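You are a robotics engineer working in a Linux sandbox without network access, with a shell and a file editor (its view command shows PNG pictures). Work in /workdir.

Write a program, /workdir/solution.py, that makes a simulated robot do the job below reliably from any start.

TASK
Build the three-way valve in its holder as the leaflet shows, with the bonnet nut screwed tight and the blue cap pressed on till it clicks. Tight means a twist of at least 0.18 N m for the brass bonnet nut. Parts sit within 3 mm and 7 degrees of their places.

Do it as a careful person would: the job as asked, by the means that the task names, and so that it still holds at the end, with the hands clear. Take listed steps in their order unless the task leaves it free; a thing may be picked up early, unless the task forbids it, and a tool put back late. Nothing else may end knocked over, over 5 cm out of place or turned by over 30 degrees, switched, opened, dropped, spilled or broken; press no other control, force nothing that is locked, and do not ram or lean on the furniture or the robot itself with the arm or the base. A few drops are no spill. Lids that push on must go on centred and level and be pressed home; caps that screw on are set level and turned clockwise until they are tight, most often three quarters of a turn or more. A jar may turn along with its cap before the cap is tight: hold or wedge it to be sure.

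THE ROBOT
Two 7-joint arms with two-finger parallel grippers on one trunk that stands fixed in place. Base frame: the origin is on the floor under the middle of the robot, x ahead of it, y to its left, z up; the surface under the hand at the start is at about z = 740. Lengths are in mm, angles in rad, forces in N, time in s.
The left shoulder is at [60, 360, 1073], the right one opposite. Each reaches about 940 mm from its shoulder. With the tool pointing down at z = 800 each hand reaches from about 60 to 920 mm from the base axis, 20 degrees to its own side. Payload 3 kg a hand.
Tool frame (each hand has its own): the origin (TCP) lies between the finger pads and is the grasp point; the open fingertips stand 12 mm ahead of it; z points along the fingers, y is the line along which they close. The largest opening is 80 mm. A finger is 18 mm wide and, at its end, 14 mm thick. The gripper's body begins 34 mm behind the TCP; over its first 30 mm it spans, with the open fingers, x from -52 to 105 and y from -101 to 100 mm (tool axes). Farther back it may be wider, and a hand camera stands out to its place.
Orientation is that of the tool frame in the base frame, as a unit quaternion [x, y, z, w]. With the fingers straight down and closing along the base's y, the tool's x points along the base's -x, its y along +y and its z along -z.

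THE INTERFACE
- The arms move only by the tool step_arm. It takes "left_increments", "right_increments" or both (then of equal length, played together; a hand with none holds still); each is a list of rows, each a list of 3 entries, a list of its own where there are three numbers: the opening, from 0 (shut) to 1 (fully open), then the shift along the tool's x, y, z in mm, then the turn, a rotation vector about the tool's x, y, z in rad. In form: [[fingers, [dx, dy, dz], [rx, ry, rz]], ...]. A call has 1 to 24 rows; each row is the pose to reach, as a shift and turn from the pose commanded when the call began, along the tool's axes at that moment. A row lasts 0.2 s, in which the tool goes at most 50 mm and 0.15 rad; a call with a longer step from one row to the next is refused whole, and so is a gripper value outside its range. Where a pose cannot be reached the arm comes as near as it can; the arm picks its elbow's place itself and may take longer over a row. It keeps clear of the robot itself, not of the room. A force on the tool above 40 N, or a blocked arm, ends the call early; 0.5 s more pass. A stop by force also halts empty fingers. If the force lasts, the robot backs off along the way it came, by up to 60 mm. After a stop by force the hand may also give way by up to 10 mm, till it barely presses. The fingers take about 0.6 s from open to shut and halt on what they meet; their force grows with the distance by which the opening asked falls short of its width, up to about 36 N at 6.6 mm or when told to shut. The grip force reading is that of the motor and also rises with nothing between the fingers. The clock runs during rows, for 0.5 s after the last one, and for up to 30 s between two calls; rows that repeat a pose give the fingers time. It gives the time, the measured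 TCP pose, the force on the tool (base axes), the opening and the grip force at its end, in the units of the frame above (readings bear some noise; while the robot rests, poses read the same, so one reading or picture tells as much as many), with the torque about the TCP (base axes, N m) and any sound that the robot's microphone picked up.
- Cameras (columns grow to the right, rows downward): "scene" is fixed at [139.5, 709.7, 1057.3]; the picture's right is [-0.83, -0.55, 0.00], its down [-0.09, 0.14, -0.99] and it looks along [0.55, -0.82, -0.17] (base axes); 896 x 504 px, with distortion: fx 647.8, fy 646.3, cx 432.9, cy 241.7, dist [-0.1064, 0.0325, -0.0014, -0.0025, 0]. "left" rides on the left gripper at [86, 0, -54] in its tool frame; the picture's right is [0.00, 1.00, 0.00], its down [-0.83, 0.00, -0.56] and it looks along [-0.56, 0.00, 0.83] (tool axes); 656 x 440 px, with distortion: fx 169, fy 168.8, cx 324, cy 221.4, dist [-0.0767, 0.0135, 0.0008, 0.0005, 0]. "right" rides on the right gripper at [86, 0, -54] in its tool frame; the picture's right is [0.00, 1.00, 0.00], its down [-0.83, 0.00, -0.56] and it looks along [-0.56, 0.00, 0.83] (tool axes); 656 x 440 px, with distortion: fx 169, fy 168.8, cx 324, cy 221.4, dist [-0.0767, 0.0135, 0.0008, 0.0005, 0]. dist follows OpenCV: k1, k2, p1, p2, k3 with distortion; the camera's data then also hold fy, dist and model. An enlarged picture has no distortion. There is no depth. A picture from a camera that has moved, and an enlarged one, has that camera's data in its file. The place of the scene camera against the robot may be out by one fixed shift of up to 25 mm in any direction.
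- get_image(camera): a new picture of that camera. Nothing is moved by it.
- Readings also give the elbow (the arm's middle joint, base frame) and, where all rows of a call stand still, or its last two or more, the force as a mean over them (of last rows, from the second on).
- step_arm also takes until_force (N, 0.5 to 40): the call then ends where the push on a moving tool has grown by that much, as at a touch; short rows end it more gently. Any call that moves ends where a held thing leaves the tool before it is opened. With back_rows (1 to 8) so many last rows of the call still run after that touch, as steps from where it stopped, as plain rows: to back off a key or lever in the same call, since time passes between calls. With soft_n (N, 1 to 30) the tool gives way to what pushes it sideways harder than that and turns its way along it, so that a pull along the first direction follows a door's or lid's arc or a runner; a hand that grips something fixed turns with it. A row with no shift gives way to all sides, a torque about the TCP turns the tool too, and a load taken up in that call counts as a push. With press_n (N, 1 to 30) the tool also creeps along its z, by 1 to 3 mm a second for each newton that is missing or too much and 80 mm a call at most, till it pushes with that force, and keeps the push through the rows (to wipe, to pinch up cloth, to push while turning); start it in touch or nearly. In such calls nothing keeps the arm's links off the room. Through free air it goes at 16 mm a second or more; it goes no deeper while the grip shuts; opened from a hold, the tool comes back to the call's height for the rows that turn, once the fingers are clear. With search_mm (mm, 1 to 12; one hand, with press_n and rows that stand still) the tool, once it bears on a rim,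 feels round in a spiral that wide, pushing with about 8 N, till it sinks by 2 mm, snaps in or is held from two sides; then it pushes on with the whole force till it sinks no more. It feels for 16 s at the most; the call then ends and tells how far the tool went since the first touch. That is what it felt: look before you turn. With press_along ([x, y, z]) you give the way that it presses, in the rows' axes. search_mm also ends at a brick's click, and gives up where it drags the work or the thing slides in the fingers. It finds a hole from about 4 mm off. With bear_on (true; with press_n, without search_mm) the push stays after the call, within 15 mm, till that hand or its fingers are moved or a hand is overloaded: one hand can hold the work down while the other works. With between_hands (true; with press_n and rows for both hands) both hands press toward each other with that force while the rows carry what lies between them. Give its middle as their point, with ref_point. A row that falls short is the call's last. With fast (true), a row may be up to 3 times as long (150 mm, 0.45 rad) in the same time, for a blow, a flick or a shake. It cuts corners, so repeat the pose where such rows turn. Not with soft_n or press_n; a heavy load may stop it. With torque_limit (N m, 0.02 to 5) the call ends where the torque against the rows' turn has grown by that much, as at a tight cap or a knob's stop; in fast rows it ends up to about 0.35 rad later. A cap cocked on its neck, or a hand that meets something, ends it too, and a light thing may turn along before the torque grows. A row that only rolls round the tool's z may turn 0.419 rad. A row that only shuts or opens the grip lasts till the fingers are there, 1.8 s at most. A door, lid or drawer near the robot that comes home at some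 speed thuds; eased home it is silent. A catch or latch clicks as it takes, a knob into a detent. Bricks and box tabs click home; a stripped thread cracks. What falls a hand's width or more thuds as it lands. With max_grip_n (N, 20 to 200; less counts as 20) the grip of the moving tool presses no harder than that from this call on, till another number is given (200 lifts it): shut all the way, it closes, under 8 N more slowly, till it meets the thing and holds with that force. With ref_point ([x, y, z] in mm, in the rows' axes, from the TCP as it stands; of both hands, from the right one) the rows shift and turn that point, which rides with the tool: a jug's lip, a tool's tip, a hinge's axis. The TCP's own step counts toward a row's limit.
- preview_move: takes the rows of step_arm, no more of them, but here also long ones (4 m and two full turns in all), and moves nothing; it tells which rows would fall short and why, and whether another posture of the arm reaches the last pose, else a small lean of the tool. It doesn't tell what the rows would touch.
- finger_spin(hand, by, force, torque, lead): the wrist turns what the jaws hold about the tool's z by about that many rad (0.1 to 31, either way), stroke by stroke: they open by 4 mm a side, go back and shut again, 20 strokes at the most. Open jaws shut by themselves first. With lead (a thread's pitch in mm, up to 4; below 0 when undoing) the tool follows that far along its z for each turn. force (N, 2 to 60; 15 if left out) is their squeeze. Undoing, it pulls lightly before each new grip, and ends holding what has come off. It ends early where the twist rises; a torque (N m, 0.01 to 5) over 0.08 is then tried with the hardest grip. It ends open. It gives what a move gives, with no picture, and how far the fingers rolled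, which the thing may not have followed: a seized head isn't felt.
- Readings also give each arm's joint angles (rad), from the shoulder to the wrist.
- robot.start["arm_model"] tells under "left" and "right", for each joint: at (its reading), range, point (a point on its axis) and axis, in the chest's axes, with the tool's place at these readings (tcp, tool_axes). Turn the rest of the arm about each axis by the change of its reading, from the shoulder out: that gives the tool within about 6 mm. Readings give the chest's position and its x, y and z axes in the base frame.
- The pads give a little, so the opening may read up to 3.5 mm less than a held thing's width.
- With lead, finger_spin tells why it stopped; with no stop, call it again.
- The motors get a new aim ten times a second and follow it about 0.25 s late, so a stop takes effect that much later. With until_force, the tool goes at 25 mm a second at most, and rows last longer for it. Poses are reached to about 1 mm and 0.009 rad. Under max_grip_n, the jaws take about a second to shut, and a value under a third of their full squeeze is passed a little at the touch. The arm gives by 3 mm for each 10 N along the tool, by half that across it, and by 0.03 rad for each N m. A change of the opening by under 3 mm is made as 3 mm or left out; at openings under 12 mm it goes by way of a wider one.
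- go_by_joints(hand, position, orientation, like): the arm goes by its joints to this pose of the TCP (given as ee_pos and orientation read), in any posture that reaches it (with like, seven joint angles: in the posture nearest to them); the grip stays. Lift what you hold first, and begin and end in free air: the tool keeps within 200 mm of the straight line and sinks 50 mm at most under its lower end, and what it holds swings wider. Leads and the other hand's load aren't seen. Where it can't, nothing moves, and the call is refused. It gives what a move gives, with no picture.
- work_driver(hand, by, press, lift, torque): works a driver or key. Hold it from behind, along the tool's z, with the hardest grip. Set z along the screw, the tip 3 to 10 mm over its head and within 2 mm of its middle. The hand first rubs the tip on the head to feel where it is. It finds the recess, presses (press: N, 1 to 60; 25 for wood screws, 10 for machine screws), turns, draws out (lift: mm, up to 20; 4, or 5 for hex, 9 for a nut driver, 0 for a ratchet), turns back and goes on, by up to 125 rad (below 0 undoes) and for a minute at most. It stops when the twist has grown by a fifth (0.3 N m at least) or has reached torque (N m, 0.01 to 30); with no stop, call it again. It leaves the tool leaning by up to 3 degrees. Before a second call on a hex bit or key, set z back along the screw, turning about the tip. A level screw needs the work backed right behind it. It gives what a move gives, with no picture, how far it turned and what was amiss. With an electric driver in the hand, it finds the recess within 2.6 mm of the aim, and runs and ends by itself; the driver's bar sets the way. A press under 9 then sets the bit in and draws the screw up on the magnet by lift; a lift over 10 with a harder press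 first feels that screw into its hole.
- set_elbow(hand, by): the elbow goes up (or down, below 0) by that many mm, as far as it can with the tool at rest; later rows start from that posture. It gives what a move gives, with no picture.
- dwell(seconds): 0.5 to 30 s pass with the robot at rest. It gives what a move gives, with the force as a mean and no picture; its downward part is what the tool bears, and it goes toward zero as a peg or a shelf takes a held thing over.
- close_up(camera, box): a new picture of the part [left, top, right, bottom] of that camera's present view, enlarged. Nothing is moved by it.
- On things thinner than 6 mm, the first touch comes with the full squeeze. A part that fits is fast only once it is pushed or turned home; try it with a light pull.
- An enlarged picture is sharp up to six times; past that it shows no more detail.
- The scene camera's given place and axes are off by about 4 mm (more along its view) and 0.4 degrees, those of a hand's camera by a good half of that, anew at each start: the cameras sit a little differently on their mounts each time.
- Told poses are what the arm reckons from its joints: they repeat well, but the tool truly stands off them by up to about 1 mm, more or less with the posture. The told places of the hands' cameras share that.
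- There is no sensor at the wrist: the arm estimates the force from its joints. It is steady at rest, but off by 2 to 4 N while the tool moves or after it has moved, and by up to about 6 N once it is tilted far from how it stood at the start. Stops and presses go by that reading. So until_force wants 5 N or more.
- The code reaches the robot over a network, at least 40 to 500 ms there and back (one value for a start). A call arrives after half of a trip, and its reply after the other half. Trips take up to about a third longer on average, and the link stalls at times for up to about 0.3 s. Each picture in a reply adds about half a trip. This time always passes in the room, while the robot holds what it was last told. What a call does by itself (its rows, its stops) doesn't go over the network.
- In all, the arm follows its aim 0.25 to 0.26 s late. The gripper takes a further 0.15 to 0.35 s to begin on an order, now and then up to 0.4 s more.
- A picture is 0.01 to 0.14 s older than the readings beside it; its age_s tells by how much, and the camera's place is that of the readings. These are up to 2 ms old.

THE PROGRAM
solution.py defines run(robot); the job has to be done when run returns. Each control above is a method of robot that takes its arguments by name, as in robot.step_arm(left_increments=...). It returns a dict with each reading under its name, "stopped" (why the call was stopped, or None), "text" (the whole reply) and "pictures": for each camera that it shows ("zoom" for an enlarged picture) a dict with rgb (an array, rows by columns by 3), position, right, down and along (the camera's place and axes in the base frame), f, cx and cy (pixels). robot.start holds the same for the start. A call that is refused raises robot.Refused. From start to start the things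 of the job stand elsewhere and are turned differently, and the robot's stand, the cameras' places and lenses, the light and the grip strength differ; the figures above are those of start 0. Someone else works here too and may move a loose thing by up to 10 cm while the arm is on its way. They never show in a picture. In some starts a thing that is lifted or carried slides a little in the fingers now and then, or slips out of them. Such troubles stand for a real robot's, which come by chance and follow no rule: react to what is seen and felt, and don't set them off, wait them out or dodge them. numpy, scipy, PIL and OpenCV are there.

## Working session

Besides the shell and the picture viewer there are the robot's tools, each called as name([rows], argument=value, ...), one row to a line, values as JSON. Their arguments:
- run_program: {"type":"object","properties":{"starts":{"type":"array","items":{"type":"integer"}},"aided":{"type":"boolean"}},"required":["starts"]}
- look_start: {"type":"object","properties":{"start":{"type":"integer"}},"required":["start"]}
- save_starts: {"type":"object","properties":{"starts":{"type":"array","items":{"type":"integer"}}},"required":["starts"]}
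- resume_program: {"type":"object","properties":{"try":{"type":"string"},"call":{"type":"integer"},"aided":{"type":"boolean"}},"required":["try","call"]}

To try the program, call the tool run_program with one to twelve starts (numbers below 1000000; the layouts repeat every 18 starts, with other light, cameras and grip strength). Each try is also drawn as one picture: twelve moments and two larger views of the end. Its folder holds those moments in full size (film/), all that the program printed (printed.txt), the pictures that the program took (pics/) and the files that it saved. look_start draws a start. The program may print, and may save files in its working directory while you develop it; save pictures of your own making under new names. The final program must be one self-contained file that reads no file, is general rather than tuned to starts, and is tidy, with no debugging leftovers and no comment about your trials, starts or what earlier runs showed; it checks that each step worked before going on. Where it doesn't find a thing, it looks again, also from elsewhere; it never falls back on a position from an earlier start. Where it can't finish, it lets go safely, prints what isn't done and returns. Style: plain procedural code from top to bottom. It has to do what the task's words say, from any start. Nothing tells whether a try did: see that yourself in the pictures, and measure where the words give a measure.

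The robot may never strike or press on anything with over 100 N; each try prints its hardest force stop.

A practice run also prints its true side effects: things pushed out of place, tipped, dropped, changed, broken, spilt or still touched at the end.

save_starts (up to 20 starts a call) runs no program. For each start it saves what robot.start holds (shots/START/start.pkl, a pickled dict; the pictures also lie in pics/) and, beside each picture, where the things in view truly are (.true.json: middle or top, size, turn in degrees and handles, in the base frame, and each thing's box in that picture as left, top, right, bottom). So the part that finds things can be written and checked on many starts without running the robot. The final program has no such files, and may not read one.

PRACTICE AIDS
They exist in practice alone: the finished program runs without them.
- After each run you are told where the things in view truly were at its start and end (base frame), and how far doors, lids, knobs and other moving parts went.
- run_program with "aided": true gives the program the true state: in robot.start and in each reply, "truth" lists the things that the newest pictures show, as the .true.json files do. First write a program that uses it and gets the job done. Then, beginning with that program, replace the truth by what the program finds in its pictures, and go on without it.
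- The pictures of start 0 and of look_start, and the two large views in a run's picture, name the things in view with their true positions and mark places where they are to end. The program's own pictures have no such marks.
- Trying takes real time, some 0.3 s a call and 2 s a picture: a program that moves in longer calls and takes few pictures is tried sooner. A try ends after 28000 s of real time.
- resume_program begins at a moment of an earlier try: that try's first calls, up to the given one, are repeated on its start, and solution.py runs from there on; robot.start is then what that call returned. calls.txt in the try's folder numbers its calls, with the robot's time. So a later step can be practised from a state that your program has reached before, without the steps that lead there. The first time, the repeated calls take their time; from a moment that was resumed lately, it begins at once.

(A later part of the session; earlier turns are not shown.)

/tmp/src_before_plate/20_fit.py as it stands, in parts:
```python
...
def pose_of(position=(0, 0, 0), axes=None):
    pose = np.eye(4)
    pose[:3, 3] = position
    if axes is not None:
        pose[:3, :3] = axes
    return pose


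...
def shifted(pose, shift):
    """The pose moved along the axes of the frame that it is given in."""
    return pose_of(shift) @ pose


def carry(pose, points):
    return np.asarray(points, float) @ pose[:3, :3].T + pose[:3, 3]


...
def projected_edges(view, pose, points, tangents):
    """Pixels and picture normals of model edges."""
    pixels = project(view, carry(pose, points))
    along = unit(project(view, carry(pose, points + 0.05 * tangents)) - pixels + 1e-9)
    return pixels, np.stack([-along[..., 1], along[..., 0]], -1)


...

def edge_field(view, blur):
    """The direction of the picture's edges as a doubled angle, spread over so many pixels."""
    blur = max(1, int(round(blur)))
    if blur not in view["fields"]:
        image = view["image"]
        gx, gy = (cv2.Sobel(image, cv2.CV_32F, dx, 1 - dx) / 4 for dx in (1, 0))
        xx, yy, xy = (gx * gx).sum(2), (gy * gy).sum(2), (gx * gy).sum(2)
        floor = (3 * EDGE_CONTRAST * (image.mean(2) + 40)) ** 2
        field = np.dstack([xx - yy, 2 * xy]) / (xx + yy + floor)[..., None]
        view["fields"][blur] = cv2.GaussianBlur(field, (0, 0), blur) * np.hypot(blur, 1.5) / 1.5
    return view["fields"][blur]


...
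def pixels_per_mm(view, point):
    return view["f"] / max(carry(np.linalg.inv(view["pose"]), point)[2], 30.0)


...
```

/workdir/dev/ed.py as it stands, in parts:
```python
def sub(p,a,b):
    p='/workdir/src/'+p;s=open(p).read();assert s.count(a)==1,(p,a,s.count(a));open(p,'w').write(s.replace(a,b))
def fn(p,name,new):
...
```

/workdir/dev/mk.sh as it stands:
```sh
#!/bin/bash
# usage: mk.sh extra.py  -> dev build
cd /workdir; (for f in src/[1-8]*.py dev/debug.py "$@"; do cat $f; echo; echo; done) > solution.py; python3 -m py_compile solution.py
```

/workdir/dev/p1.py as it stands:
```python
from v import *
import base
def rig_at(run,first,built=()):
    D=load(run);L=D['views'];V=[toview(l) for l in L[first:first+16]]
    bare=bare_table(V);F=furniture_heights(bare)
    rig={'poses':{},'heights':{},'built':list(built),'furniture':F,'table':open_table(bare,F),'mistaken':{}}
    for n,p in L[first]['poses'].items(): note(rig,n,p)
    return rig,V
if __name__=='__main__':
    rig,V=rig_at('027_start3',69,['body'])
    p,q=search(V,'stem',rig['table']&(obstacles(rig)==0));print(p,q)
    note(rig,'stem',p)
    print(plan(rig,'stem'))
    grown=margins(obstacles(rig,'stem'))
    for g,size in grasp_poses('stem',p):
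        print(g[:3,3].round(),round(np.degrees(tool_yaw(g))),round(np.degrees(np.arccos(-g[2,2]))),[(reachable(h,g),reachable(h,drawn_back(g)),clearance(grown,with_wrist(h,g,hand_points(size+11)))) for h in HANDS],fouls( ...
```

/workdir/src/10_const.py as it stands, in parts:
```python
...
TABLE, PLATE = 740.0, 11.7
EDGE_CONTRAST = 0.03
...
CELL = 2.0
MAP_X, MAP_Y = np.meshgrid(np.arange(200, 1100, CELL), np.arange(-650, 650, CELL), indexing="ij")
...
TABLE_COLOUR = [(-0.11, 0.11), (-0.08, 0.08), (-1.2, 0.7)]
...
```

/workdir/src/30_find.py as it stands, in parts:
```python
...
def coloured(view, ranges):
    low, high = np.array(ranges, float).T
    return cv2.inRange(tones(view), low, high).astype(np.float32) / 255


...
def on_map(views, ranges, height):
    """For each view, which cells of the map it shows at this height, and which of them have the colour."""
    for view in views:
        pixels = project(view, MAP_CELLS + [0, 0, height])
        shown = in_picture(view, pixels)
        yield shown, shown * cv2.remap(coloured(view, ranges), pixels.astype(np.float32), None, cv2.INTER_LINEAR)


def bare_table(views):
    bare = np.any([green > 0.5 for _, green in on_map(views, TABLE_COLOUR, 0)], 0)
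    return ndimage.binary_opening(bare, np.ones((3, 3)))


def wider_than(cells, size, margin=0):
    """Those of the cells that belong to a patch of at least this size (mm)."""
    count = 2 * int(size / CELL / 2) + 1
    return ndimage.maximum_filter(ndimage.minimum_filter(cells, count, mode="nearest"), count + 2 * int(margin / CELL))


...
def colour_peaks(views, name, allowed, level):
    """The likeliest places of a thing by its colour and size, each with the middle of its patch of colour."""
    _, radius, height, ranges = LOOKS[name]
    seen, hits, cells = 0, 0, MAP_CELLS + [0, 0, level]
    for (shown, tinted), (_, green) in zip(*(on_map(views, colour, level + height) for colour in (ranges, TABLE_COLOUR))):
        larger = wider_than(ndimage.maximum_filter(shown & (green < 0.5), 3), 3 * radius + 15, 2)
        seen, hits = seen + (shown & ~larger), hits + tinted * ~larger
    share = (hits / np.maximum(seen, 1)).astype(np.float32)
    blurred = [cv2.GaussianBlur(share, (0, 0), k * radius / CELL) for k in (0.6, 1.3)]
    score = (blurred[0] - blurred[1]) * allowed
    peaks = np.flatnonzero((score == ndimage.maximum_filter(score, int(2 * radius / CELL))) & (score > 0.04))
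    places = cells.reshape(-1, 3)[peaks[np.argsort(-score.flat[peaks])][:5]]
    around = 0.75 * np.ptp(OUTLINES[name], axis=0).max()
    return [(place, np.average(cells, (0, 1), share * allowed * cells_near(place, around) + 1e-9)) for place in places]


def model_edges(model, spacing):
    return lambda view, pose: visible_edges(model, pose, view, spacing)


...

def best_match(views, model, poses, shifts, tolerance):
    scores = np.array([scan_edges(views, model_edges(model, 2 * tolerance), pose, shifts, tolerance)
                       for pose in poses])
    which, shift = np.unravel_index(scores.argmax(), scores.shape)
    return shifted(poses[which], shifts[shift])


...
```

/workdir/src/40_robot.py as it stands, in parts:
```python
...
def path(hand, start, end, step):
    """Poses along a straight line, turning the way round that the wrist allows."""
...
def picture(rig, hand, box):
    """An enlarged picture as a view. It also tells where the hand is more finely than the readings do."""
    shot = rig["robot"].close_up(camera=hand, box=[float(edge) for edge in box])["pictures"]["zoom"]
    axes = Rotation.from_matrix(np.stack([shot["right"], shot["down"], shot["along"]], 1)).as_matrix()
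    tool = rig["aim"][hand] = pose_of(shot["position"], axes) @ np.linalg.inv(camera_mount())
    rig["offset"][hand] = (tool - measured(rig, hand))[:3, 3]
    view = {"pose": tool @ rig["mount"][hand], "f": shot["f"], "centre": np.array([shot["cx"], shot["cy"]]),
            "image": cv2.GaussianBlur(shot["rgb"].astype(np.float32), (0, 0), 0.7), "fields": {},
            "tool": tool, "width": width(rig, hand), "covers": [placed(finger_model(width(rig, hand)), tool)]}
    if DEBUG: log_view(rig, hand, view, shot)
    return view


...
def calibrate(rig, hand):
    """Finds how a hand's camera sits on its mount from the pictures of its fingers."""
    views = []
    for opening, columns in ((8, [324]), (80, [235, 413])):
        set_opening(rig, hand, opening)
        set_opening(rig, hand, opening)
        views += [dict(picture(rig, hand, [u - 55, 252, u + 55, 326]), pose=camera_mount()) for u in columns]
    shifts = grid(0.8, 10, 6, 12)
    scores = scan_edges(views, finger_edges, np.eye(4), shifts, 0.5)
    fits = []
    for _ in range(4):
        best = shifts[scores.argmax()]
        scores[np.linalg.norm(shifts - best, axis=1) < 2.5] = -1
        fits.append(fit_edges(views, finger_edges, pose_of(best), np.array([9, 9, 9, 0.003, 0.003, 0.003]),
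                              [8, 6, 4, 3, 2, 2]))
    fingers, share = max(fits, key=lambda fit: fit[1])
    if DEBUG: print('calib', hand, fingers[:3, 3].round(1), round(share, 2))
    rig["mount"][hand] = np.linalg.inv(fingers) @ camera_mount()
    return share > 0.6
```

```bash
cd /workdir && for s in 42 43 44 45 46 48 49 50 51 53; do echo "== $s: $(ls runs/034_start$s/pics | wc -l) pics, $(wc -l < runs/034_start$s/printed.txt) lines; $(ls -l --time-style=full-iso runs/034_start$s/printed.txt | cut -d' ' -f5-8)"; tail -n 3 runs/034_start$s/printed.txt | cut -c1-200; done; dmesg 2>/dev/null | tail -5; grep -v '^    ' runs/034_start52/printed.txt | cut -c1-170 | sed -n '1,200p' | grep -vE 'J5|elbow' | head -90
```

```text
== 42: 50 pics, 2 lines; 67 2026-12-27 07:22:35.787997137 +0000
calib left [ 0.4 -0.5 -0.5] 0.97
calib right [ 0.9 -0.3 -4.6] 0.94
== 43: 50 pics, 7 lines; 418 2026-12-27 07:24:32.787991882 +0000
  posture left (380, 430, 1000) [0.042, -0.634, -0.276, 2.843, -0.202, 0.925, -0.058]
       -> [-0.288, -0.613, 0.077, 2.847, 0.056, 0.908, -0.26]
    stem (45, 90) [ 469.36 -566.6 ] [ 515.7 -583.5  749.6] 0.57
== 44: 50 pics, 2 lines; 67 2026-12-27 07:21:35.231999856 +0000
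calib left [-1.  -2.7  0.4] 0.99
calib right [ 1.6  0.4 -4.2] 0.93
== 45: 50 pics, 7 lines; 404 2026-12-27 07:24:44.995991334 +0000
    gland (0, 180) [ 819.53 -111.  ] [ 819.  -111.2  752. ] 0.58
    gland (0, 90) [ 819.53 -111.  ] [ 820.8 -110.7  753. ] 0.55
    gland (0, 90) [697.49 559.98] [697.6 564.1 753. ] 0.59
== 46: 50 pics, 8 lines; 507 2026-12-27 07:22:46.451996658 +0000
       -> [-0.054, -0.625, -0.11, 2.854, -0.08, 0.913, -0.094]
  posture left (380, 430, 1000) [0.024, -0.623, -0.255, 2.843, -0.187, 0.918, -0.07]
       -> [-0.293, -0.611, 0.082, 2.843, 0.059, 0.909, -0.264]
== 48: 50 pics, 4 lines; 188 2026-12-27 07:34:40.547964589 +0000
calib right [-0.3 -1.1 -1.1] 0.99
    stem (0, 0) [ 546. -614.] [ 538.5 -606.5  740. ] 0.5
    stem (45, 90) [ 766.68 -611.1 ] [ 737.1 -626.9  749.6] 0.61
== 49: 50 pics, 4 lines; 214 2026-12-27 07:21:48.863999244 +0000
calib right [ 1.1  0.1 -4.5] 0.99
  posture left (380, 430, 1000) [0.026, -0.634, -0.255, 2.847, -0.194, 0.922, -0.058]
       -> [-0.288, -0.613, 0.079, 2.848, 0.054, 0.904, -0.26]
== 50: 50 pics, 3 lines; 128 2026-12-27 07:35:03.903963540 +0000
calib left [-1.4  0.9 -4.5] 0.96
calib right [ 1.9  0.3 -3.8] 0.87
    packing (0, 90) [753.36 -38.45] [752.5 -43.  749.6] 0.62
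== 51: 50 pics, 6 lines; 357 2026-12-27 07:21:49.291999225 +0000
calib right [-0.3 -2.5  0.3] 0.89
  posture left (380, 430, 1000) [0.035, -0.628, -0.267, 2.841, -0.195, 0.92, -0.063]
       -> [-0.288, -0.611, 0.077, 2.845, 0.056, 0.908, -0.26]
== 53: 50 pics, 2 lines; 64 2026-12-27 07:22:29.943997399 +0000
calib left [0.5 0.  1.8] 0.87
calib right [ 1.5 -2.4 -0.9] 0.98
calib left [-0.6  2.1 -3. ] 0.86
  posture right (480, -210, 1000) [0.113, -0.215, 0.229, 2.505, 0.066, 0.846, 0.295]
calib right [-4.4  0.5  1. ] 0.94
  posture right (380, -410, 1000) [0.066, -0.639, -0.239, 2.854, -0.185, 0.92, -0.017]
  posture left (380, 430, 1000) [0.089, -0.648, -0.326, 2.845, -0.243, 0.929, -0.028]
  posture right (480, -210, 1000) [0.108, -0.211, 0.23, 2.499, 0.07, 0.85, 0.288]
  posture right (380, -410, 1000) [0.059, -0.639, -0.234, 2.854, -0.18, 0.92, -0.021]
  rests [(0.85, 0), (0.46, 88)]
t98 packing left FETCH tilt 14 yaw -10 table [785.   48.  740.7] yaw 0.0 lean 0.0 0.85
  rests [(0.86, 0), (0.49, 88)]
t131 packing left direct tilt 0 yaw 0 table [785.2  47.9 740.6] yaw -0.0 lean 0.0 0.86
  rests [(0.86, 0), (0.46, 87)]
t152 packing left FETCH tilt 14 yaw -10 table [785.3  47.7 740.4] yaw 0.0 lean 0.0 0.86
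  held packing [ 2.1 -0.  14.2] same [ 2.  -0.1 14.2] 0.84 slid [-4.2 -0.   6.8] [ 0.3 15.5  0. ] 0.46
  put down packing tool [779. 150. 754.] yaw -10 tilt 14 part [780. 150. 740.] yaw -0.0 lean 0.2
  t179 l {'until_force': 5} [778.6, 150.4, 754.8] F [-1.1, -0.5, 2.2] w 18.1 ['stopped in row 17 (left hand): touch']
  posture left (640, 300, 1000) [-0.15, 0.183, 0.262, 2.032, -0.056, 0.934, 0.14]
  posture left (380, 430, 1000) [-0.026, -0.618, -0.201, 2.843, -0.152, 0.911, -0.098]
  rests [(0.88, 0)]
t206 handle right FETCH tilt 25 yaw -32 table [ 872.9 -155.6  741. ] yaw 114.2 lean 0.0 0.88
  held handle [ 4.8  0.  15.7] same [ 4.5 -0.  15.7] 0.66 slid [ 5.1 -0.1 15.2] [-0.1 -0.3 -0.1] 0.73
  put down handle tool [ 678. -328.  756.] yaw -33 tilt 26 part [ 680.1 -330.1  740.1] yaw 114.3 lean 0.8
  t231 r {'until_force': 5} [678.4, -330.1, 758.4] F [0.3, -0.8, 1.1] w 20.7 ['stopped in row 16 (right hand): touch']
  rests [(0.71, 0), (0.67, 91), (0.56, 0), (0.55, 0)]
t242 body right direct tilt 0 yaw 13 table [ 739.3 -195.7  740.3] yaw 102.8 lean 0.0 0.71
  valve [700.3 -31.1 739. ] yaw -90.5 lean 0.0 0.76
  held body [ 0.5  0.  43.6] same [ 0.4  0.  43.5] 0.56 slid [ 0.7 -0.  43.4] [0.2 0.8 0.1] 0.54
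  t299 r {'until_force': 9} [699.7, -32.3, 813.1] F [1.9, 0.5, -1.1] w 27.9 ['stopped in row 14 (right hand): touch']
  lowered body short 0.1 off [ 0.5 -0.2]
  posture right (640, -300, 1000) [-0.555, 0.22, 0.684, 2.039, -0.173, 0.932, 0.213]
  valve [699.8 -29.9 740.2] yaw -90.5 lean 0.0 0.53
  on valve body [-0.  -0.1  0.9] yaw 0.9 lean 0.4 [0.57]
  rests [(0.77, 0), (0.38, 90), (0.37, 90)]
t336 stem left direct tilt 0 yaw 28 table [634.2 226.2 740.1] yaw 30.3 lean 0.0 0.77
  bores {1: [0.19], 2: [0.0]}
  bores {1: [0.19], 2: [0.0], 0: [0.19], 3: [0.19]}
  posture left (640, 300, 1000) [-0.368, 0.201, 0.49, 2.03, -0.113, 0.935, 0.178]
  rests [(0.81, 0)]
t371 stem left direct tilt 0 yaw 30 table [634.2 226.3 740. ] yaw 27.7 lean 0.0 0.81
  valve [699.6 -31.4 739.6] yaw -90.1 lean 0.0 0.77
  built body [ 0.2  0.1 30.8] yaw -0.2 lean 0.4 0.68
  held stem [ 0.1 -0.  68.5] same [ 0.1 -0.  68.5] 0.57 slid [ 0.9 -0.2 67.5] [ 0.2  0.9 -0.1] 0.62
  lowered stem short -6.0 off [ 0. -0.]
  valve [699.6 -31.1 739.7] yaw -90.1 lean 0.0 0.77
  on valve stem [ 0.8 -0.3  0.7] yaw 1.8 lean 0.4 [0.72]
  rests [(0.83, 0), (0.39, 91)]
t423 packing left direct tilt 0 yaw -20 table [779.9 150.3 740.7] yaw -0.0 lean 0.0 0.83
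  valve [699.9 -31.8 739.3] yaw -90.1 lean 0.0 0.74
  built stem [ 0.5 -0.2 47.6] yaw 1.9 lean 0.4 0.64
  held packing [-0.   0.  15.3] same [ 0.1 -0.  15.3] 0.79 slid [ 0.3 -0.  15.1] [ 0.  -0.4 -0. ] 0.84
  t452 l {'until_force': 9} [700.6, -32.4, 833.3] F [-2.6, 0.9, 1.2] w 17.9 ['stopped in row 5 (left hand): touch']
  lowered packing short -0.5 off [ 0.9 -0.5]
  valve [699.9 -31.6 739.3] yaw -90.0 lean 0.0 0.72
  on valve packing [0.2 0.1 0.2] yaw -0.0 lean 0.1 [0.76]
  rests [(0.86, 0), (0.47, 180), (0.47, 84)]
t470 gland left direct tilt 0 yaw -40 table [552.1 -59.3 740.7] yaw -0.0 lean 0.0 0.86
  SLIP gland after 2.7 s moved [ 5. -1. 28.]
  t484 l  [557.2, -60.5, 784.9] F [-1.6, 0.5, 0.4] w 0.0 ['stopped in row 1 (left hand): the held thing left the tool']
Mishap: the gland has slipped out of the hand.
  valve [700.  -31.6 739.1] yaw -90.1 lean 0.0 0.69
  on valve gland [ 0.7 -1.5 -2.7] yaw 0.0 lean 0.2 [0.39, 0.29, 0.25, 0.13, 0.13, 0.08, 0.09, 0.04]
round gland [-47.1  39.7  25.6] yaw 90.1 lean 89.4 0.2
  posture right (640, -300, 1000) [-0.215, 0.19, 0.328, 2.025, -0.073, 0.935, 0.141]
  posture right (380, -410, 1000) [0.061, -0.637, -0.236, 2.854, -0.171, 0.92, -0.026]
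  rests [(0.83, 180), (0.62, 0), (0.48, 90)]
t588 gland left direct tilt 0 yaw -40 table [543.8 -22.3 752.3] yaw -90.0 lean 180.0 0.83
  rests [(0.74, 180), (0.62, 0), (0.06, 88)]
t601 gland left FETCH tilt 49 yaw -110 table [544.  -22.  752.2] yaw -90.0 lean 180.0 0.74
  held gland [1.4 0.  7.5] same [ 1.7 -0.1  7.4] 0.7 slid [ 2.5 -0.1  6.9] [ 0.  -0.4 -0. ] 0.82
  put down gland tool [555.  93. 763.] yaw -29 tilt 24 part [554.9  92.7 755.7] yaw -138.2 lean 106.7
  t628 l {'until_force': 5} [554.3, 93.0, 763.3] F [-2.0, -2.3, 1.4] w 24.2 ['stopped in row 16 (left hand): touch']
  rests [(0.06, 90), (0.04, 0), (0.03, 180)]
t639 gland left FETCH tilt 49 yaw -10 table [559.5  84.3 753. ] yaw 156.1 lean 89.7 0.06
Mishap: the gland can't be seen or got at where it was thought to be.
  valve [699.9 -31.7 739.3] yaw -90.1 lean 0.0 0.73
  on valve gland [-1.3 -1.6  2.7] yaw -0.0 lean 0.2 [0.38, 0.39, 0.3, 0.26, 0.15, 0.14, 0.1, 0.07]
  posture left (380, 430, 1000) [-0.002, -0.625, -0.229, 2.85, -0.169, 0.909, -0.08]
round gland [ 50.2 -51.7  25.4] yaw 89.8 lean 90.7 0.26
  posture right (640, -300, 1000) [-0.447, 0.206, 0.571, 2.037, -0.136, 0.929, 0.194]
  posture right (380, -410, 1000) [0.077, -0.641, -0.251, 2.854, -0.185, 0.923, -0.016]
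  posture left (750, 210, 1030) [-0.01, 0.55, 0.295, 1.421, -0.164, 1.197, 0.3]
  rests [(0.83, 0), (0.57, 180), (0.46, 88)]
t747 gland left direct tilt 0 yaw -30 table [539.3  99.8 740.5] yaw -0.0 lean 0.0 0.83
  valve [699.8 -31.8 739.4] yaw -90.1 lean 0.0 0.74
  built stem [ 0.5 -0.1 47.6] yaw 0.9 lean 0.4 0.59
  held gland [ 0.4  0.  15.9] same [ 0.2 -0.  15.9] 0.7 slid [-0.4  0.  16.2] [-0.1 -0.2  0. ] 0.71
  t779 l {'until_force': 9} [701.2, -32.3, 834.6] F [-2.5, -0.9, 2.1] w 24.7 ['stopped in row 5 (left hand): touch']
  lowered gland short 0.5 off [ 1.1 -0.2]
  valve [699.9 -31.7 739.3] yaw -90.0 lean 0.0 0.67
  on valve gland [0.2 0.3 0.6] yaw 0.0 lean 0.3 [0.76]
```

```bash
cd /workdir/dev; export OMP_NUM_THREADS=1 OPENBLAS_NUM_THREADS=1; python3 -m cProfile -o /tmp/prof w5.py >/dev/null; python3 -c "
import pstats
p=pstats.Stats('/tmp/prof');p.sort_stats('cumulative').print_stats(38)" | cut -c1-150 | sed -n '6,50p'
```

```text
   List reduced from 2399 to 38 due to restriction <38>

   ncalls  tottime  percall  cumtime  percall filename:lineno(function)
    406/1    0.011    0.000   40.928   40.928 {built-in method builtins.exec}
        1    0.001    0.001   40.928   40.928 w5.py:1(<module>)
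        1    0.014    0.014   37.091   37.091 /workdir/src/60_look.py:19(sort_out)
       10    0.004    0.000   36.699    3.670 /workdir/src/30_find.py:140(search)
       18    0.001    0.000   18.724    1.040 /workdir/src/30_find.py:131(match_resting)
      318    1.556    0.005   17.961    0.056 /workdir/src/20_fit.py:259(scan_edges)
       10    0.642    0.064   17.906    1.791 /workdir/src/30_find.py:64(colour_peaks)
       18    0.013    0.001   16.694    0.927 /workdir/src/30_find.py:91(best_match)
      357    1.706    0.005   16.139    0.045 /workdir/src/30_find.py:28(on_map)
     4272    7.156    0.002   12.191    0.003 /workdir/src/20_fit.py:168(project)
      670    0.007    0.000    7.761    0.012 /workdir/src/30_find.py:81(<lambda>)
      670    0.180    0.000    7.754    0.012 /workdir/src/20_fit.py:148(visible_edges)
    16406    4.972    0.000    4.983    0.000 /workdir/src/20_fit.py:28(carry)
    40060    4.788    0.000    4.788    0.000 {method 'reduce' of 'numpy.ufunc' objects}
     1816    2.176    0.001    4.655    0.003 /workdir/src/20_fit.py:173(in_picture)
     1376    0.773    0.001    3.653    0.003 /workdir/src/20_fit.py:143(hidden)
     3735    0.572    0.000    3.348    0.001 /workdir/src/20_fit.py:101(solid_edges)
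     1386    1.888    0.001    2.818    0.002 /workdir/src/20_fit.py:83(inside)
     1816    0.030    0.000    2.453    0.001 {method 'all' of 'numpy.ndarray' objects}
     1601    2.003    0.001    2.003    0.001 {remap}
     4809    0.030    0.000    1.867    0.000 {method 'sum' of 'numpy.ndarray' objects}
     1265    0.060    0.000    1.855    0.001 /workdir/src/20_fit.py:177(sample)
     3738    0.479    0.000    1.778    0.000 /workdir/src/20_fit.py:133(along_lines)
      410    0.174    0.000    1.672    0.004 /workdir/src/30_find.py:14(coloured)
       18    0.001    0.000    1.477    0.082 /workdir/src/30_find.py:84(refine)
       18    0.079    0.004    1.469    0.082 /workdir/src/20_fit.py:210(fit_edges)
      991    1.232    0.001    1.232    0.001 {built-in method scipy.ndimage._nd_image.min_or_max_filter1d}
        1    0.006    0.006    1.208    1.208 /workdir/src/30_find.py:36(bare_table)
    39583    1.198    0.000    1.198    0.000 {method 'astype' of 'numpy.ndarray' objects}
      599    0.293    0.000    1.187    0.002 /workdir/src/20_fit.py:246(edge_field)
    494/2    0.007    0.000    1.170    0.585 <frozen importlib._bootstrap>:1349(_find_and_load)
    493/2    0.005    0.000    1.170    0.585 <frozen importlib._bootstrap>:1304(_find_and_load_unlocked)
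    473/2    0.004    0.000    1.169    0.584 <frozen importlib._bootstrap>:911(_load_unlocked)
   1172/6    0.004    0.000    1.169    0.195 <frozen importlib._bootstrap>:480(_call_with_frames_removed)
    384/1    0.003    0.000    1.168    1.168 <frozen importlib._bootstrap_external>:1017(exec_module)
```

```bash
cd /workdir && python3 - <<'EOF'
import sys; sys.path.insert(0,'dev')
from ed import *
fn('20_fit.py','edge_field','''
def edge_field(view, blur):
    """The direction of the picture's edges as a doubled angle, spread over so many pixels."""
    image, blur = view["image"], max(1, round(blur))
    gx, gy = (cv2.Sobel(image, cv2.CV_32F, dx, 1 - dx) / 4 for dx in (1, 0))
    xx, yy, xy, level = (cv2.transform(part, np.ones((1, 3))) for part in (gx * gx, gy * gy, gx * gy, image / 3))
    strength = xx + yy + (3 * EDGE_CONTRAST * (level + 40)) ** 2
    gain = float(np.hypot(blur, 1.5) / 1.5)
    return [cv2.GaussianBlur(part / strength, (0, 0), blur) * gain for part in (xx - yy, 2 * xy)]
''')
fn('20_fit.py','scan_edges','''
def scan_edges(views, edges, poses, shifts, tolerance):
    """How well the edges match the pictures, from 0 to about 1, for each of the poses at each of the shifts."""
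    totals, counts = np.zeros((len(poses), len(shifts))), np.zeros((len(poses), 1))
    for view in views:
        fields = edge_field(view, tolerance * pixels_per_mm(view, poses[0][:3, 3]))
        lens = lens_of(view)
        for number, pose in enumerate(poses):
            points, tangents = edges(view, pose)
            if len(points) < 8:
                continue
            nx, ny = np.float32(projected_edges(view, pose, points, tangents)[1].T)
            u, v, depth = np.float32(carry(lens @ pose, points).T[:, None]) + np.float32(lens[:3, :3] @ shifts.T)[..., None]
            cosine, sine = (cv2.remap(field, u / depth, v / depth, cv2.INTER_LINEAR) for field in fields)
            totals[number] += np.minimum(cosine * (nx * nx - ny * ny) + sine * (2 * nx * ny), 1).sum(1)
            counts[number] += len(points)
    return totals / np.maximum(counts, 1)
''')
fn('20_fit.py','project','''
def lens_of(view):
    """The matrix that takes a point to its pixel times its depth, and its depth."""
    (cx, cy), f = view["centre"], view["f"]
    return pose_of(axes=[[f, 0, cx], [0, f, cy], [0, 0, 1]]) @ np.linalg.inv(view["pose"])


def project(view, points):
    local = carry(np.linalg.inv(view["pose"]), points)
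    return view["f"] * local[..., :2] / np.maximum(local[..., 2:], 1.0) + view["centre"]
''')
fn('30_find.py','best_match','''
def best_match(views, model, poses, shifts, tolerance):
    scores = scan_edges(views, model_edges(model, 2 * tolerance), poses, shifts, tolerance)
    which, shift = np.unravel_index(scores.argmax(), scores.shape)
    return shifted(poses[which], shifts[shift])
''')
fn('30_find.py','on_map','''
def on_map(view, marks, height):
    """Marks in a view, taken to the cells of the map as things of this height; 0 where the view shows nothing."""
    cells = [[0, CELL, MAP_X[0, 0]], [CELL, 0, MAP_Y[0, 0]], [0, 0, TABLE + height], [0, 0, 1]]
    return cv2.warpPerspective(marks, lens_of(view)[:3] @ cells, MAP_X.shape[::-1],
                               flags=cv2.INTER_LINEAR | cv2.WARP_INVERSE_MAP)
''')
fn('30_find.py','bare_table','''
def bare_table(views):
    bare = np.any([on_map(view, coloured(view, TABLE_COLOUR), 0) > 0.5 for view in views], 0)
    return ndimage.binary_opening(bare, np.ones((3, 3)))
''')
sub('30_find.py','''    for (shown, tinted), (_, green) in zip(*(on_map(views, colour, level + height) for colour in (ranges, TABLE_COLOUR))):
        larger = wider_than(ndimage.maximum_filter(shown & (green < 0.5), 3), 3 * radius + 15, 2)
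        seen, hits = seen + (shown & ~larger), hits + tinted * ~larger
''','''    for view in views:
        green, tinted = coloured(view, TABLE_COLOUR), coloured(view, ranges)
        shown, green, tinted = (on_map(view, marks, level + height) for marks in (np.ones_like(green), green, tinted))
        larger = wider_than(ndimage.maximum_filter((shown > 0.99) & (green < 0.5), 3), 3 * radius + 15, 2)
        seen, hits = seen + shown * ~larger, hits + tinted * ~larger
''')
sub('40_robot.py',''' (0, 0), 0.7), "fields": {},''',''' (0, 0), 0.7),''')
sub('40_robot.py','scan_edges(views, finger_edges, np.eye(4), shifts, 0.5)','scan_edges(views, finger_edges, [np.eye(4)], shifts, 0.5)[0]')
EOF
cd dev; sed -i 's/finger_edges, np.eye(4)/finger_edges, [np.eye(4)]/' w5.py; export OMP_NUM_THREADS=1 OPENBLAS_NUM_THREADS=1; python3 w5.py;  python3 -m cProfile -o /tmp/prof w5.py >/dev/null; python3 -c "
import pstats
p=pstats.Stats('/tmp/prof');p.sort_stats('cumulative').print_stats(24)" | cut -c1-150 | sed -n '8,36p'; cat t7.py
```

```text
import (92, 92)
loaded (110, 111)
calib (191, 127) 0.42496257700000006
views (191, 180) 0.524714884
bare (244, 245) 1.045918827
sorted (286, 286) 16.542352769 [0, 0, 0, 0, 0, 0, 0, 0, 0, 0, 0, 0, 0, 0, 0, 0]
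holder [547.5 -30.4 740.3]; stand [597.5 250.1 740.2]; body [732.5 179.2 739.9]; stem [528.3 137.1 740.1]; nut [ 461.4 -314.   740. ]; handle [ 628.6 -183.2  740. ]; gland [693.1 -34.8 740. ]; dust [744.4  24.4 740.1]; packing [424.5  37.6 740. ]; cap [429.7 -93.3 740. ];    ncalls  tottime  percall  cumtime  percall filename:lineno(function)
    406/1    0.008    0.000   17.213   17.213 {built-in method builtins.exec}
        1    0.003    0.003   17.213   17.213 w5.py:1(<module>)
        1    0.013    0.013   15.508   15.508 /workdir/src/60_look.py:19(sort_out)
       10    0.003    0.000   15.164    1.516 /workdir/src/30_find.py:140(search)
       18    0.001    0.000   10.240    0.569 /workdir/src/30_find.py:131(match_resting)
       19    0.510    0.027    8.770    0.462 /workdir/src/20_fit.py:262(scan_edges)
       18    0.001    0.000    8.530    0.474 /workdir/src/30_find.py:92(best_match)
      670    0.006    0.000    6.741    0.010 /workdir/src/30_find.py:82(<lambda>)
      670    0.140    0.000    6.735    0.010 /workdir/src/20_fit.py:148(visible_edges)
       10    0.589    0.059    4.868    0.487 /workdir/src/30_find.py:63(colour_peaks)
     1376    0.719    0.001    3.256    0.002 /workdir/src/20_fit.py:143(hidden)
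     3735    0.466    0.000    2.943    0.001 /workdir/src/20_fit.py:101(solid_edges)
     1386    1.675    0.001    2.484    0.002 /workdir/src/20_fit.py:83(inside)
     3738    0.440    0.000    1.619    0.000 /workdir/src/20_fit.py:133(along_lines)
      410    0.121    0.000    1.514    0.004 /workdir/src/30_find.py:14(coloured)
      496    0.025    0.000    1.220    0.002 /workdir/src/30_find.py:28(on_map)
       18    0.001    0.000    1.212    0.067 /workdir/src/30_find.py:85(refine)
       18    0.067    0.004    1.207    0.067 /workdir/src/20_fit.py:216(fit_edges)
      640    0.009    0.000    1.186    0.002 /workdir/src/30_find.py:69(<genexpr>)
      991    1.143    0.001    1.143    0.001 {built-in method scipy.ndimage._nd_image.min_or_max_filter1d}
      496    1.025    0.002    1.025    0.002 {warpPerspective}
     1797    0.226    0.000    1.005    0.001 /workdir/src/20_fit.py:274(<genexpr>)
      410    0.959    0.002    0.959    0.002 {inRange}


from p1 import *
import os,time,io,contextlib
import base
for s in sys.argv[1:]:
    s,_,first=s.partition(':')
    D=load(s);L=D['views'];T=D['rig']['aim'].get('truth')
    known={}
    if first:
        V=[toview(l) for l in L[int(first):int(first)+16]];truth={}
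    elif T: V=[toview(l) for l in L if l['tag']==('survey',)];truth={n:np.array(t['centre']) for n,t in T.items()}
    else: V=[toview(l) for l in L[6:22]];truth={n:middle(n,p) for n,p in L[22]['poses'].items()}
    rig={'poses':{},'heights':{},'mistaken':{}}
    bare=bare_table(V);rig['furniture']=furniture_heights(bare);rig['table']=open_table(bare,rig['furniture'])
    out=[];t=time.time()
    base.DEBUG=True;base.brief=lambda p:''
    with contextlib.redirect_stdout(io.StringIO()): sort_out(rig,V)
    for n in LOOKS:
        p=rig['poses'].get(n);q=rig['q'][n]
        out.append('%s '%(n[:4])+('None(%.2f)'%q if p is None else '%.2f/%.0f'%(q,np.degrees(lean_of(p)))+(' e%.0f'%np.linalg.norm((middle(n,p)-truth[n])[:2]) if n in truth else ' %s'%middle(n,p)[:2].round())))
    print(s[-7:],first,' '.join(out),'%.0fs'%(time.time()-t),flush=True)
```

```bash
cd /workdir; for d in runs/034_start47 runs/034_start52 runs/031_* runs/030_*; do echo "== $d"; grep -E "held nut|lowered nut|searched nut|spin|on valve nut" $d/printed.txt | cut -c1-230; done
```

```text
== runs/034_start47
  on valve nut [-0.1 -0.7  9.3] yaw -0.5 lean 0.1 [0.35, 0.32, 0.37, 0.31, 0.3, 0.28, 0.27, 0.29, 0.26]
  held nut [ 0.3 -0.  20.6] same [-0.1 -0.2 20.6] 0.79 slid [-0.  -0.1 20.5] [-0.2  0.8  0.1] 0.85
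  lowered nut short 3.3 off [ 0.  -0.1]
  searched nut short 3.3 off [-0.9  1.7]
  spin [548.4, -30.9, 840.7] 51.8 ['fingers rolled: 12.008', 'strokes: 6']
  spin [549.0, -32.4, 835.5] 51.8 ['fingers rolled: 6.894', 'strokes: 5', 'stopped: the twist at the wrist rose to the torque asked for']
  spin [550.9, -29.3, 835.3] 52.2 ['fingers rolled: 0.017', 'strokes: 2', 'stopped: the twist at the wrist rose to the torque asked for']
  on valve nut [ 0.7 -1.   0.7] yaw 2.7 lean 0.0 [0.91]
== runs/034_start52
  held nut [ 0.8  0.  21.3] same [ 0.3 -0.1 21.3] 0.6 slid [ 0.4 -0.1 21.4] [-0.1  0.8  0.3] 0.81
  lowered nut short 4.8 off [0.6 0.5]
  searched nut short 1.9 off [-1.7 -0.5]
  spin [700.0, -32.0, 841.6] 51.7 ['fingers rolled: 12.008', 'strokes: 5']
  spin [701.1, -33.2, 834.8] 51.7 ['fingers rolled: 7.243', 'strokes: 5', 'stopped: the twist at the wrist rose to the torque asked for']
  spin [700.3, -32.5, 834.6] 51.7 ['fingers rolled: 0.017', 'strokes: 2', 'stopped: the twist at the wrist rose to the torque asked for']
  on valve nut [0.  0.1 0.2] yaw -27.7 lean 0.2 [0.68]
== runs/031_start36
  held nut [-0.4 -0.  21.1] same [-0.8 -0.  21. ] 0.77 slid [-0.3  0.  20.7] [-0.   0.8  0. ] 0.83
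  lowered nut short 3.4 off [1.6 0.3]
  searched nut short -0.2 off [3.7 0.2]
  spin [651.2, -80.8, 837.4] 51.8 ['fingers rolled: 12.008', 'strokes: 5']
  spin [651.1, -81.3, 835.6] 51.8 ['fingers rolled: 7.191', 'strokes: 5', 'stopped: the twist at the wrist rose to the torque asked for']
  spin [649.3, -81.1, 835.7] 51.8 ['fingers rolled: 0.017', 'strokes: 2', 'stopped: the twist at the wrist rose to the torque asked for']
  on valve nut [ 0.6 -0.2  0.6] yaw 3.1 lean 0.2 [0.89]
== runs/031_start37
  held nut [-0.5 -0.  21.1] same [-0.6 -0.  21.2] 0.75 slid [-1.  -0.  21.5] [-0.   0.1 -0. ] 0.77
  lowered nut short 0.7 off [ 0.2 -0.1]
  spin [700.3, 18.2, 837.9] 51.7 ['fingers rolled: 12.008', 'strokes: 6']
  spin [700.2, 18.4, 833.1] 51.9 ['fingers rolled: 7.069', 'strokes: 5', 'stopped: the twist at the wrist rose to the torque asked for']
  spin [700.5, 19.6, 834.3] 51.9 ['fingers rolled: 0.017', 'strokes: 2', 'stopped: the twist at the wrist rose to the torque asked for']
  on valve nut [ 0.2 -0.2  0.6] yaw -27.6 lean 0.2 [0.86]
== runs/031_start38
  held nut [ 0.2  0.  21.4] same [ 0.  -0.1 21.3] 0.74 slid [ 0.4 -0.1 21. ] [-0.   0.5 -0. ] 0.82
  lowered nut short 4.0 off [0.7 0.7]
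  searched nut short 0.3 off [-0.1  1.9]
  spin [549.8, -79.0, 835.3] 51.9 ['fingers rolled: 12.008', 'strokes: 6']
  spin [550.0, -79.5, 835.1] 51.9 ['fingers rolled: 6.981', 'strokes: 5', 'stopped: the twist at the wrist rose to the torque asked for']
  spin [550.9, -79.4, 835.3] 51.9 ['fingers rolled: 0.017', 'strokes: 2', 'stopped: the twist at the wrist rose to the torque asked for']
  on valve nut [ 0.  -0.5  0.7] yaw -27.7 lean 0.8 [0.85]
== runs/031_start39
  held nut [ 6.1  0.  19.7] same [ 5.9  0.  19.6] 0.79 slid [ 6.5 -0.  19.2] [0.1 0.1 0.2] 0.85
  held nut [-0.   0.  20.9] same [-0.2 -0.1 21. ] 0.79 slid [-0.3 -0.1 21. ] [-0.   0.7 -0.1] 0.79
  lowered nut short 0.0 off [ 0.2 -0. ]
  spin [649.7, -130.3, 835.9] 51.8 ['fingers rolled: 12.008', 'strokes: 5']
  spin [649.8, -130.1, 834.0] 51.8 ['fingers rolled: 6.842', 'strokes: 4', 'stopped: the twist at the wrist rose to the torque asked for']
  spin [651.1, -130.4, 835.0] 52.0 ['fingers rolled: 0.035', 'strokes: 2', 'stopped: the twist at the wrist rose to the torque asked for']
  on valve nut [ 0.6 -0.9  1. ] yaw -25.7 lean 0.3 [0.89]
== runs/031_start40
  held nut [ 0.6  0.  20.9] same [ 0.1  0.  20.8] 0.74 slid [ 0.6  0.  20.5] [-0.   0.7  0. ] 0.82
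  lowered nut short 0.2 off [ 0.3 -0.1]
  spin [649.9, 19.7, 835.7] 51.8 ['fingers rolled: 12.008', 'strokes: 6']
  spin [651.6, 20.0, 834.5] 52.1 ['fingers rolled: 7.086', 'strokes: 5', 'stopped: the twist at the wrist rose to the torque asked for']
  spin [651.7, 20.3, 835.1] 52.8 ['fingers rolled: 0.035', 'strokes: 2', 'stopped: the twist at the wrist rose to the torque asked for']
  on valve nut [ 1.6 -1.   0.7] yaw -24.1 lean 0.4 [0.88]
== runs/031_start41
  held nut [ 0.5 -0.  21.7] same [-0.1 -0.  21.6] 0.77 slid [ 0.1 -0.  21.4] [ 0.   0.5 -0.4] 0.79
  lowered nut short 3.7 off [0.8 0.5]
  searched nut short 0.3 off [1.8 2.5]
  spin [651.1, -129.3, 839.7] 51.7 ['fingers rolled: 12.008', 'strokes: 5']
  spin [650.4, -130.7, 833.8] 52.4 ['fingers rolled: 7.051', 'strokes: 5', 'stopped: the twist at the wrist rose to the torque asked for']
  spin [651.3, -131.2, 834.3] 52.4 ['fingers rolled: 0.017', 'strokes: 2', 'stopped: the twist at the wrist rose to the torque asked for']
  on valve nut [ 0.  -1.5  0.7] yaw -1.8 lean 0.2 [0.93]
== runs/030_start30
  held nut [-0.3 -0.  20.9] same [-0.9  0.1 20.9] 0.68 slid [-0.8  0.1 20.9] [ 0.   0.8 -0.5] 0.75
  lowered nut short 3.0 off [0.8 0.2]
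  searched nut short 0.1 off [ 5.  -0.5]
  spin [551.2, 18.6, 836.9] ['fingers rolled: 12.008', 'strokes: 6']
  spin [551.2, 19.5, 835.8] ['fingers rolled: 6.894', 'strokes: 5', 'stopped: the twist at the wrist rose to the torque asked for']
  spin [552.8, 21.1, 837.3] ['fingers rolled: 0.035', 'strokes: 2', 'stopped: the twist at the wrist rose to the torque asked for']
  on valve nut [0.8 0.9 0.6] yaw 2.0 lean 0.2 [0.85]
== runs/030_start31
  held nut [-0.2 -0.  21.2] same [-0.2 -0.  21.2] 0.8 slid [-0.1 -0.1 21.1] [-0.   0.7  0. ] 0.82
  lowered nut short 3.6 off [ 0.9 -0.8]
  searched nut short -0.5 off [ 4.5 -1. ]
  spin [600.3, -30.2, 835.6] ['fingers rolled: 12.008', 'strokes: 5']
  spin [600.3, -30.2, 836.0] ['fingers rolled: 6.842', 'strokes: 4', 'stopped: the twist at the wrist rose to the torque asked for']
  spin [599.4, -30.7, 843.5] ['fingers rolled: 3.875', 'strokes: 6', 'stopped: it turns too hard, or the strokes slip, at about 0.39 N m']
  spin [598.3, -30.0, 847.2] ['fingers rolled: 6.754', 'strokes: 4', 'stopped: the grip shut on nothing']
  spin [600.6, -29.6, 849.2] ['fingers rolled: 12.008', 'strokes: 5']
  spin [600.9, -30.7, 849.2] ['fingers rolled: 3.735', 'strokes: 4', 'stopped: it turns too hard, or the strokes slip, at about 0.17 N m']
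  on valve nut [-0.3  0.9  0.7] yaw 4.7 lean 0.2 [0.91]
  lowered nut short -6.0 off [0. 0.]
  spin [600.1, -31.8, 833.3] ['fingers rolled: 0.035', 'strokes: 2', 'stopped: the twist at the wrist rose to the torque asked for']
  spin [599.5, -30.8, 833.8] ['fingers rolled: 0.017', 'strokes: 2', 'stopped: the twist at the wrist rose to the torque asked for']
  on valve nut [-0.1  0.5  0.5] yaw 2.9 lean 0.1 [0.9]
== runs/030_start32
  held nut [-0.3  0.  20.7] same [-0.2  0.  20.8] 0.66 slid [-0.4  0.  20.9] [0.1 0.7 0.2] 0.81
  lowered nut short 0.7 off [ 0.2 -0.1]
  spin [649.1, -31.5, 838.3] ['fingers rolled: 12.008', 'strokes: 6']
  spin [648.7, -29.9, 839.2] ['fingers rolled: 7.243', 'strokes: 5', 'stopped: the twist at the wrist rose to the torque asked for']
  spin [650.6, -29.0, 839.6] ['fingers rolled: 0.017', 'strokes: 2', 'stopped: the twist at the wrist rose to the torque asked for']
  on valve nut [ 1.7 -0.9  0.6] yaw 30.8 lean 0.3 [0.88]
== runs/030_start33
  held nut [ 0.6  0.  21.2] same [ 0.5 -0.  21.2] 0.79 slid [ 0.8 -0.1 21. ] [ 0.   0.4 -0. ] 0.77
  lowered nut short 3.9 off [ 0.5 -0.3]
  searched nut short -0.2 off [0.3 2.5]
  spin [699.4, 21.2, 837.9] ['fingers rolled: 12.008', 'strokes: 5']
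  spin [700.3, 20.2, 838.5] ['fingers rolled: 7.016', 'strokes: 5', 'stopped: the twist at the wrist rose to the torque asked for']
  spin [700.3, 20.0, 838.4] ['fingers rolled: 0.017', 'strokes: 2', 'stopped: the twist at the wrist rose to the torque asked for']
  on valve nut [-1.4 -0.3  0.6] yaw -24.7 lean 0.3 [0.9]
== runs/030_start34
  held nut [ 0.1 -0.  21. ] same [-0.2 -0.1 20.9] 0.79 slid [-0.1 -0.1 20.9] [-0.   0.5  0.1] 0.78
  lowered nut short 3.9 off [0.5 0.2]
  searched nut short 0.4 off [-1.3 -1.4]
  spin [700.7, -30.8, 835.9] ['fingers rolled: 12.008', 'strokes: 5']
  spin [700.0, -30.5, 835.3] ['fingers rolled: 7.243', 'strokes: 5', 'stopped: the twist at the wrist rose to the torque asked for']
  spin [700.2, -32.2, 835.3] ['fingers rolled: 0.017', 'strokes: 2', 'stopped: the twist at the wrist rose to the torque asked for']
  on valve nut [ 0.8 -1.2  0.4] yaw 34.1 lean 0.1 [0.88]
== runs/030_start35
  held nut [-0.2 -0.  21.3] same [-0.4  0.  21.3] 0.77 slid [-0.2  0.  21.2] [0.  0.5 0. ] 0.76
  lowered nut short 4.1 off [ 0.5 -0.2]
  searched nut short 0.6 off [-1.1  1.7]
  spin [648.7, -78.9, 840.0] ['fingers rolled: 12.008', 'strokes: 5']
  spin [649.6, -78.0, 839.1] ['fingers rolled: 7.156', 'strokes: 5', 'stopped: the twist at the wrist rose to the torque asked for']
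  spin [649.5, -77.9, 838.8] ['fingers rolled: 0.017', 'strokes: 2', 'stopped: the twist at the wrist rose to the torque asked for']
  on valve nut [ 0.1 -0.   1. ] yaw 32.4 lean 0.4 [0.93]
```

```bash
cd /workdir/dev; export OMP_NUM_THREADS=1 OPENBLAS_NUM_THREADS=1; (python3 t7.py 030_start30 030_start31 030_start32 030_start33 030_start34 030_start35 > /tmp/m1.txt & python3 t7.py 031_start36 031_start37 031_start38 031_start39 031_start40 031_start41 > /tmp/m2.txt; wait); cat /tmp/m1.txt /tmp/m2.txt
```

```text
start30  hold 0.80/0 e0 stan 0.91/0 e0 body 0.79/0 e0 stem 0.76/0 e0 nut 0.85/0 e0 hand 0.79/0 e0 glan 0.75/0 e0 dust 0.74/0 e0 pack 0.69/0 e0 cap 0.86/0 e0 24s
start31  hold 0.77/0 e0 stan 0.89/0 e0 body 0.85/0 e0 stem 0.79/0 e0 nut 0.84/0 e0 hand 0.78/0 e0 glan 0.85/0 e0 dust 0.87/0 e0 pack 0.70/0 e0 cap 0.80/0 e0 13s
start32  hold 0.86/0 e0 stan 0.89/0 e0 body 0.77/0 e0 stem 0.70/0 e0 nut 0.74/0 e0 hand 0.78/0 e0 glan 0.71/0 e0 dust 0.80/0 e0 pack 0.68/0 e0 cap 0.78/0 e0 13s
start33  hold 0.86/0 e0 stan 0.86/0 e0 body 0.78/0 e0 stem 0.69/0 e0 nut 0.74/0 e0 hand 0.76/0 e0 glan 0.75/0 e0 dust 0.76/0 e0 pack 0.77/0 e0 cap 0.79/0 e0 13s
start34  hold 0.84/0 e0 stan 0.92/0 e0 body 0.79/0 e0 stem 0.70/0 e0 nut 0.76/0 e0 hand 0.93/0 e0 glan 0.77/0 e0 dust 0.88/0 e0 pack 0.74/0 e0 cap 0.79/0 e0 14s
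start35  hold 0.82/0 e0 stan 0.86/0 e0 body 0.83/0 e0 stem 0.71/0 e0 nut 0.68/0 e0 hand 0.97/0 e0 glan 0.80/0 e0 dust 0.69/0 e0 pack 0.71/0 e0 cap 0.79/0 e0 12s
start36  hold 0.92/0 e0 stan 0.89/0 e0 body 0.84/0 e0 stem 0.76/0 e0 nut 0.90/0 e0 hand 0.94/0 e0 glan 0.82/0 e0 dust 0.87/0 e0 pack 0.78/0 e0 cap 0.96/0 e0 8s
start37  hold 0.86/0 e0 stan 0.90/0 e0 body 0.82/0 e0 stem 0.75/0 e0 nut 0.80/0 e0 hand 0.92/0 e0 glan 0.77/0 e0 dust 0.78/0 e0 pack 0.84/0 e0 cap 0.82/0 e0 38s
start38  hold 0.75/0 e0 stan 0.78/0 e0 body 0.77/0 e0 stem 0.73/0 e0 nut 0.89/0 e0 hand 0.90/0 e0 glan 0.87/0 e0 dust 0.67/0 e0 pack 0.65/0 e0 cap 0.92/0 e0 23s
start39  hold 0.82/0 e0 stan 0.87/0 e0 body 0.82/0 e0 stem 0.74/0 e0 nut 0.86/0 e0 hand 0.90/0 e0 glan 0.77/0 e0 dust 0.87/0 e0 pack 0.82/0 e0 cap 0.91/0 e0 10s
start40  hold 0.79/0 e0 stan 0.80/0 e0 body 0.87/0 e0 stem 0.71/0 e0 nut 0.79/0 e0 hand 0.93/0 e0 glan 0.72/0 e0 dust 0.77/0 e0 pack 0.70/0 e0 cap 0.84/0 e0 36s
start41  hold 0.85/0 e0 stan 0.81/0 e0 body 0.82/0 e0 stem 0.85/0 e0 nut 0.79/0 e0 hand 0.93/0 e0 glan 0.78/0 e0 dust 0.80/0 e0 pack 0.72/0 e0 cap 0.92/0 e0 15s
```

```bash
cd /workdir; dev/mk.sh
```

```text
(no output)
```

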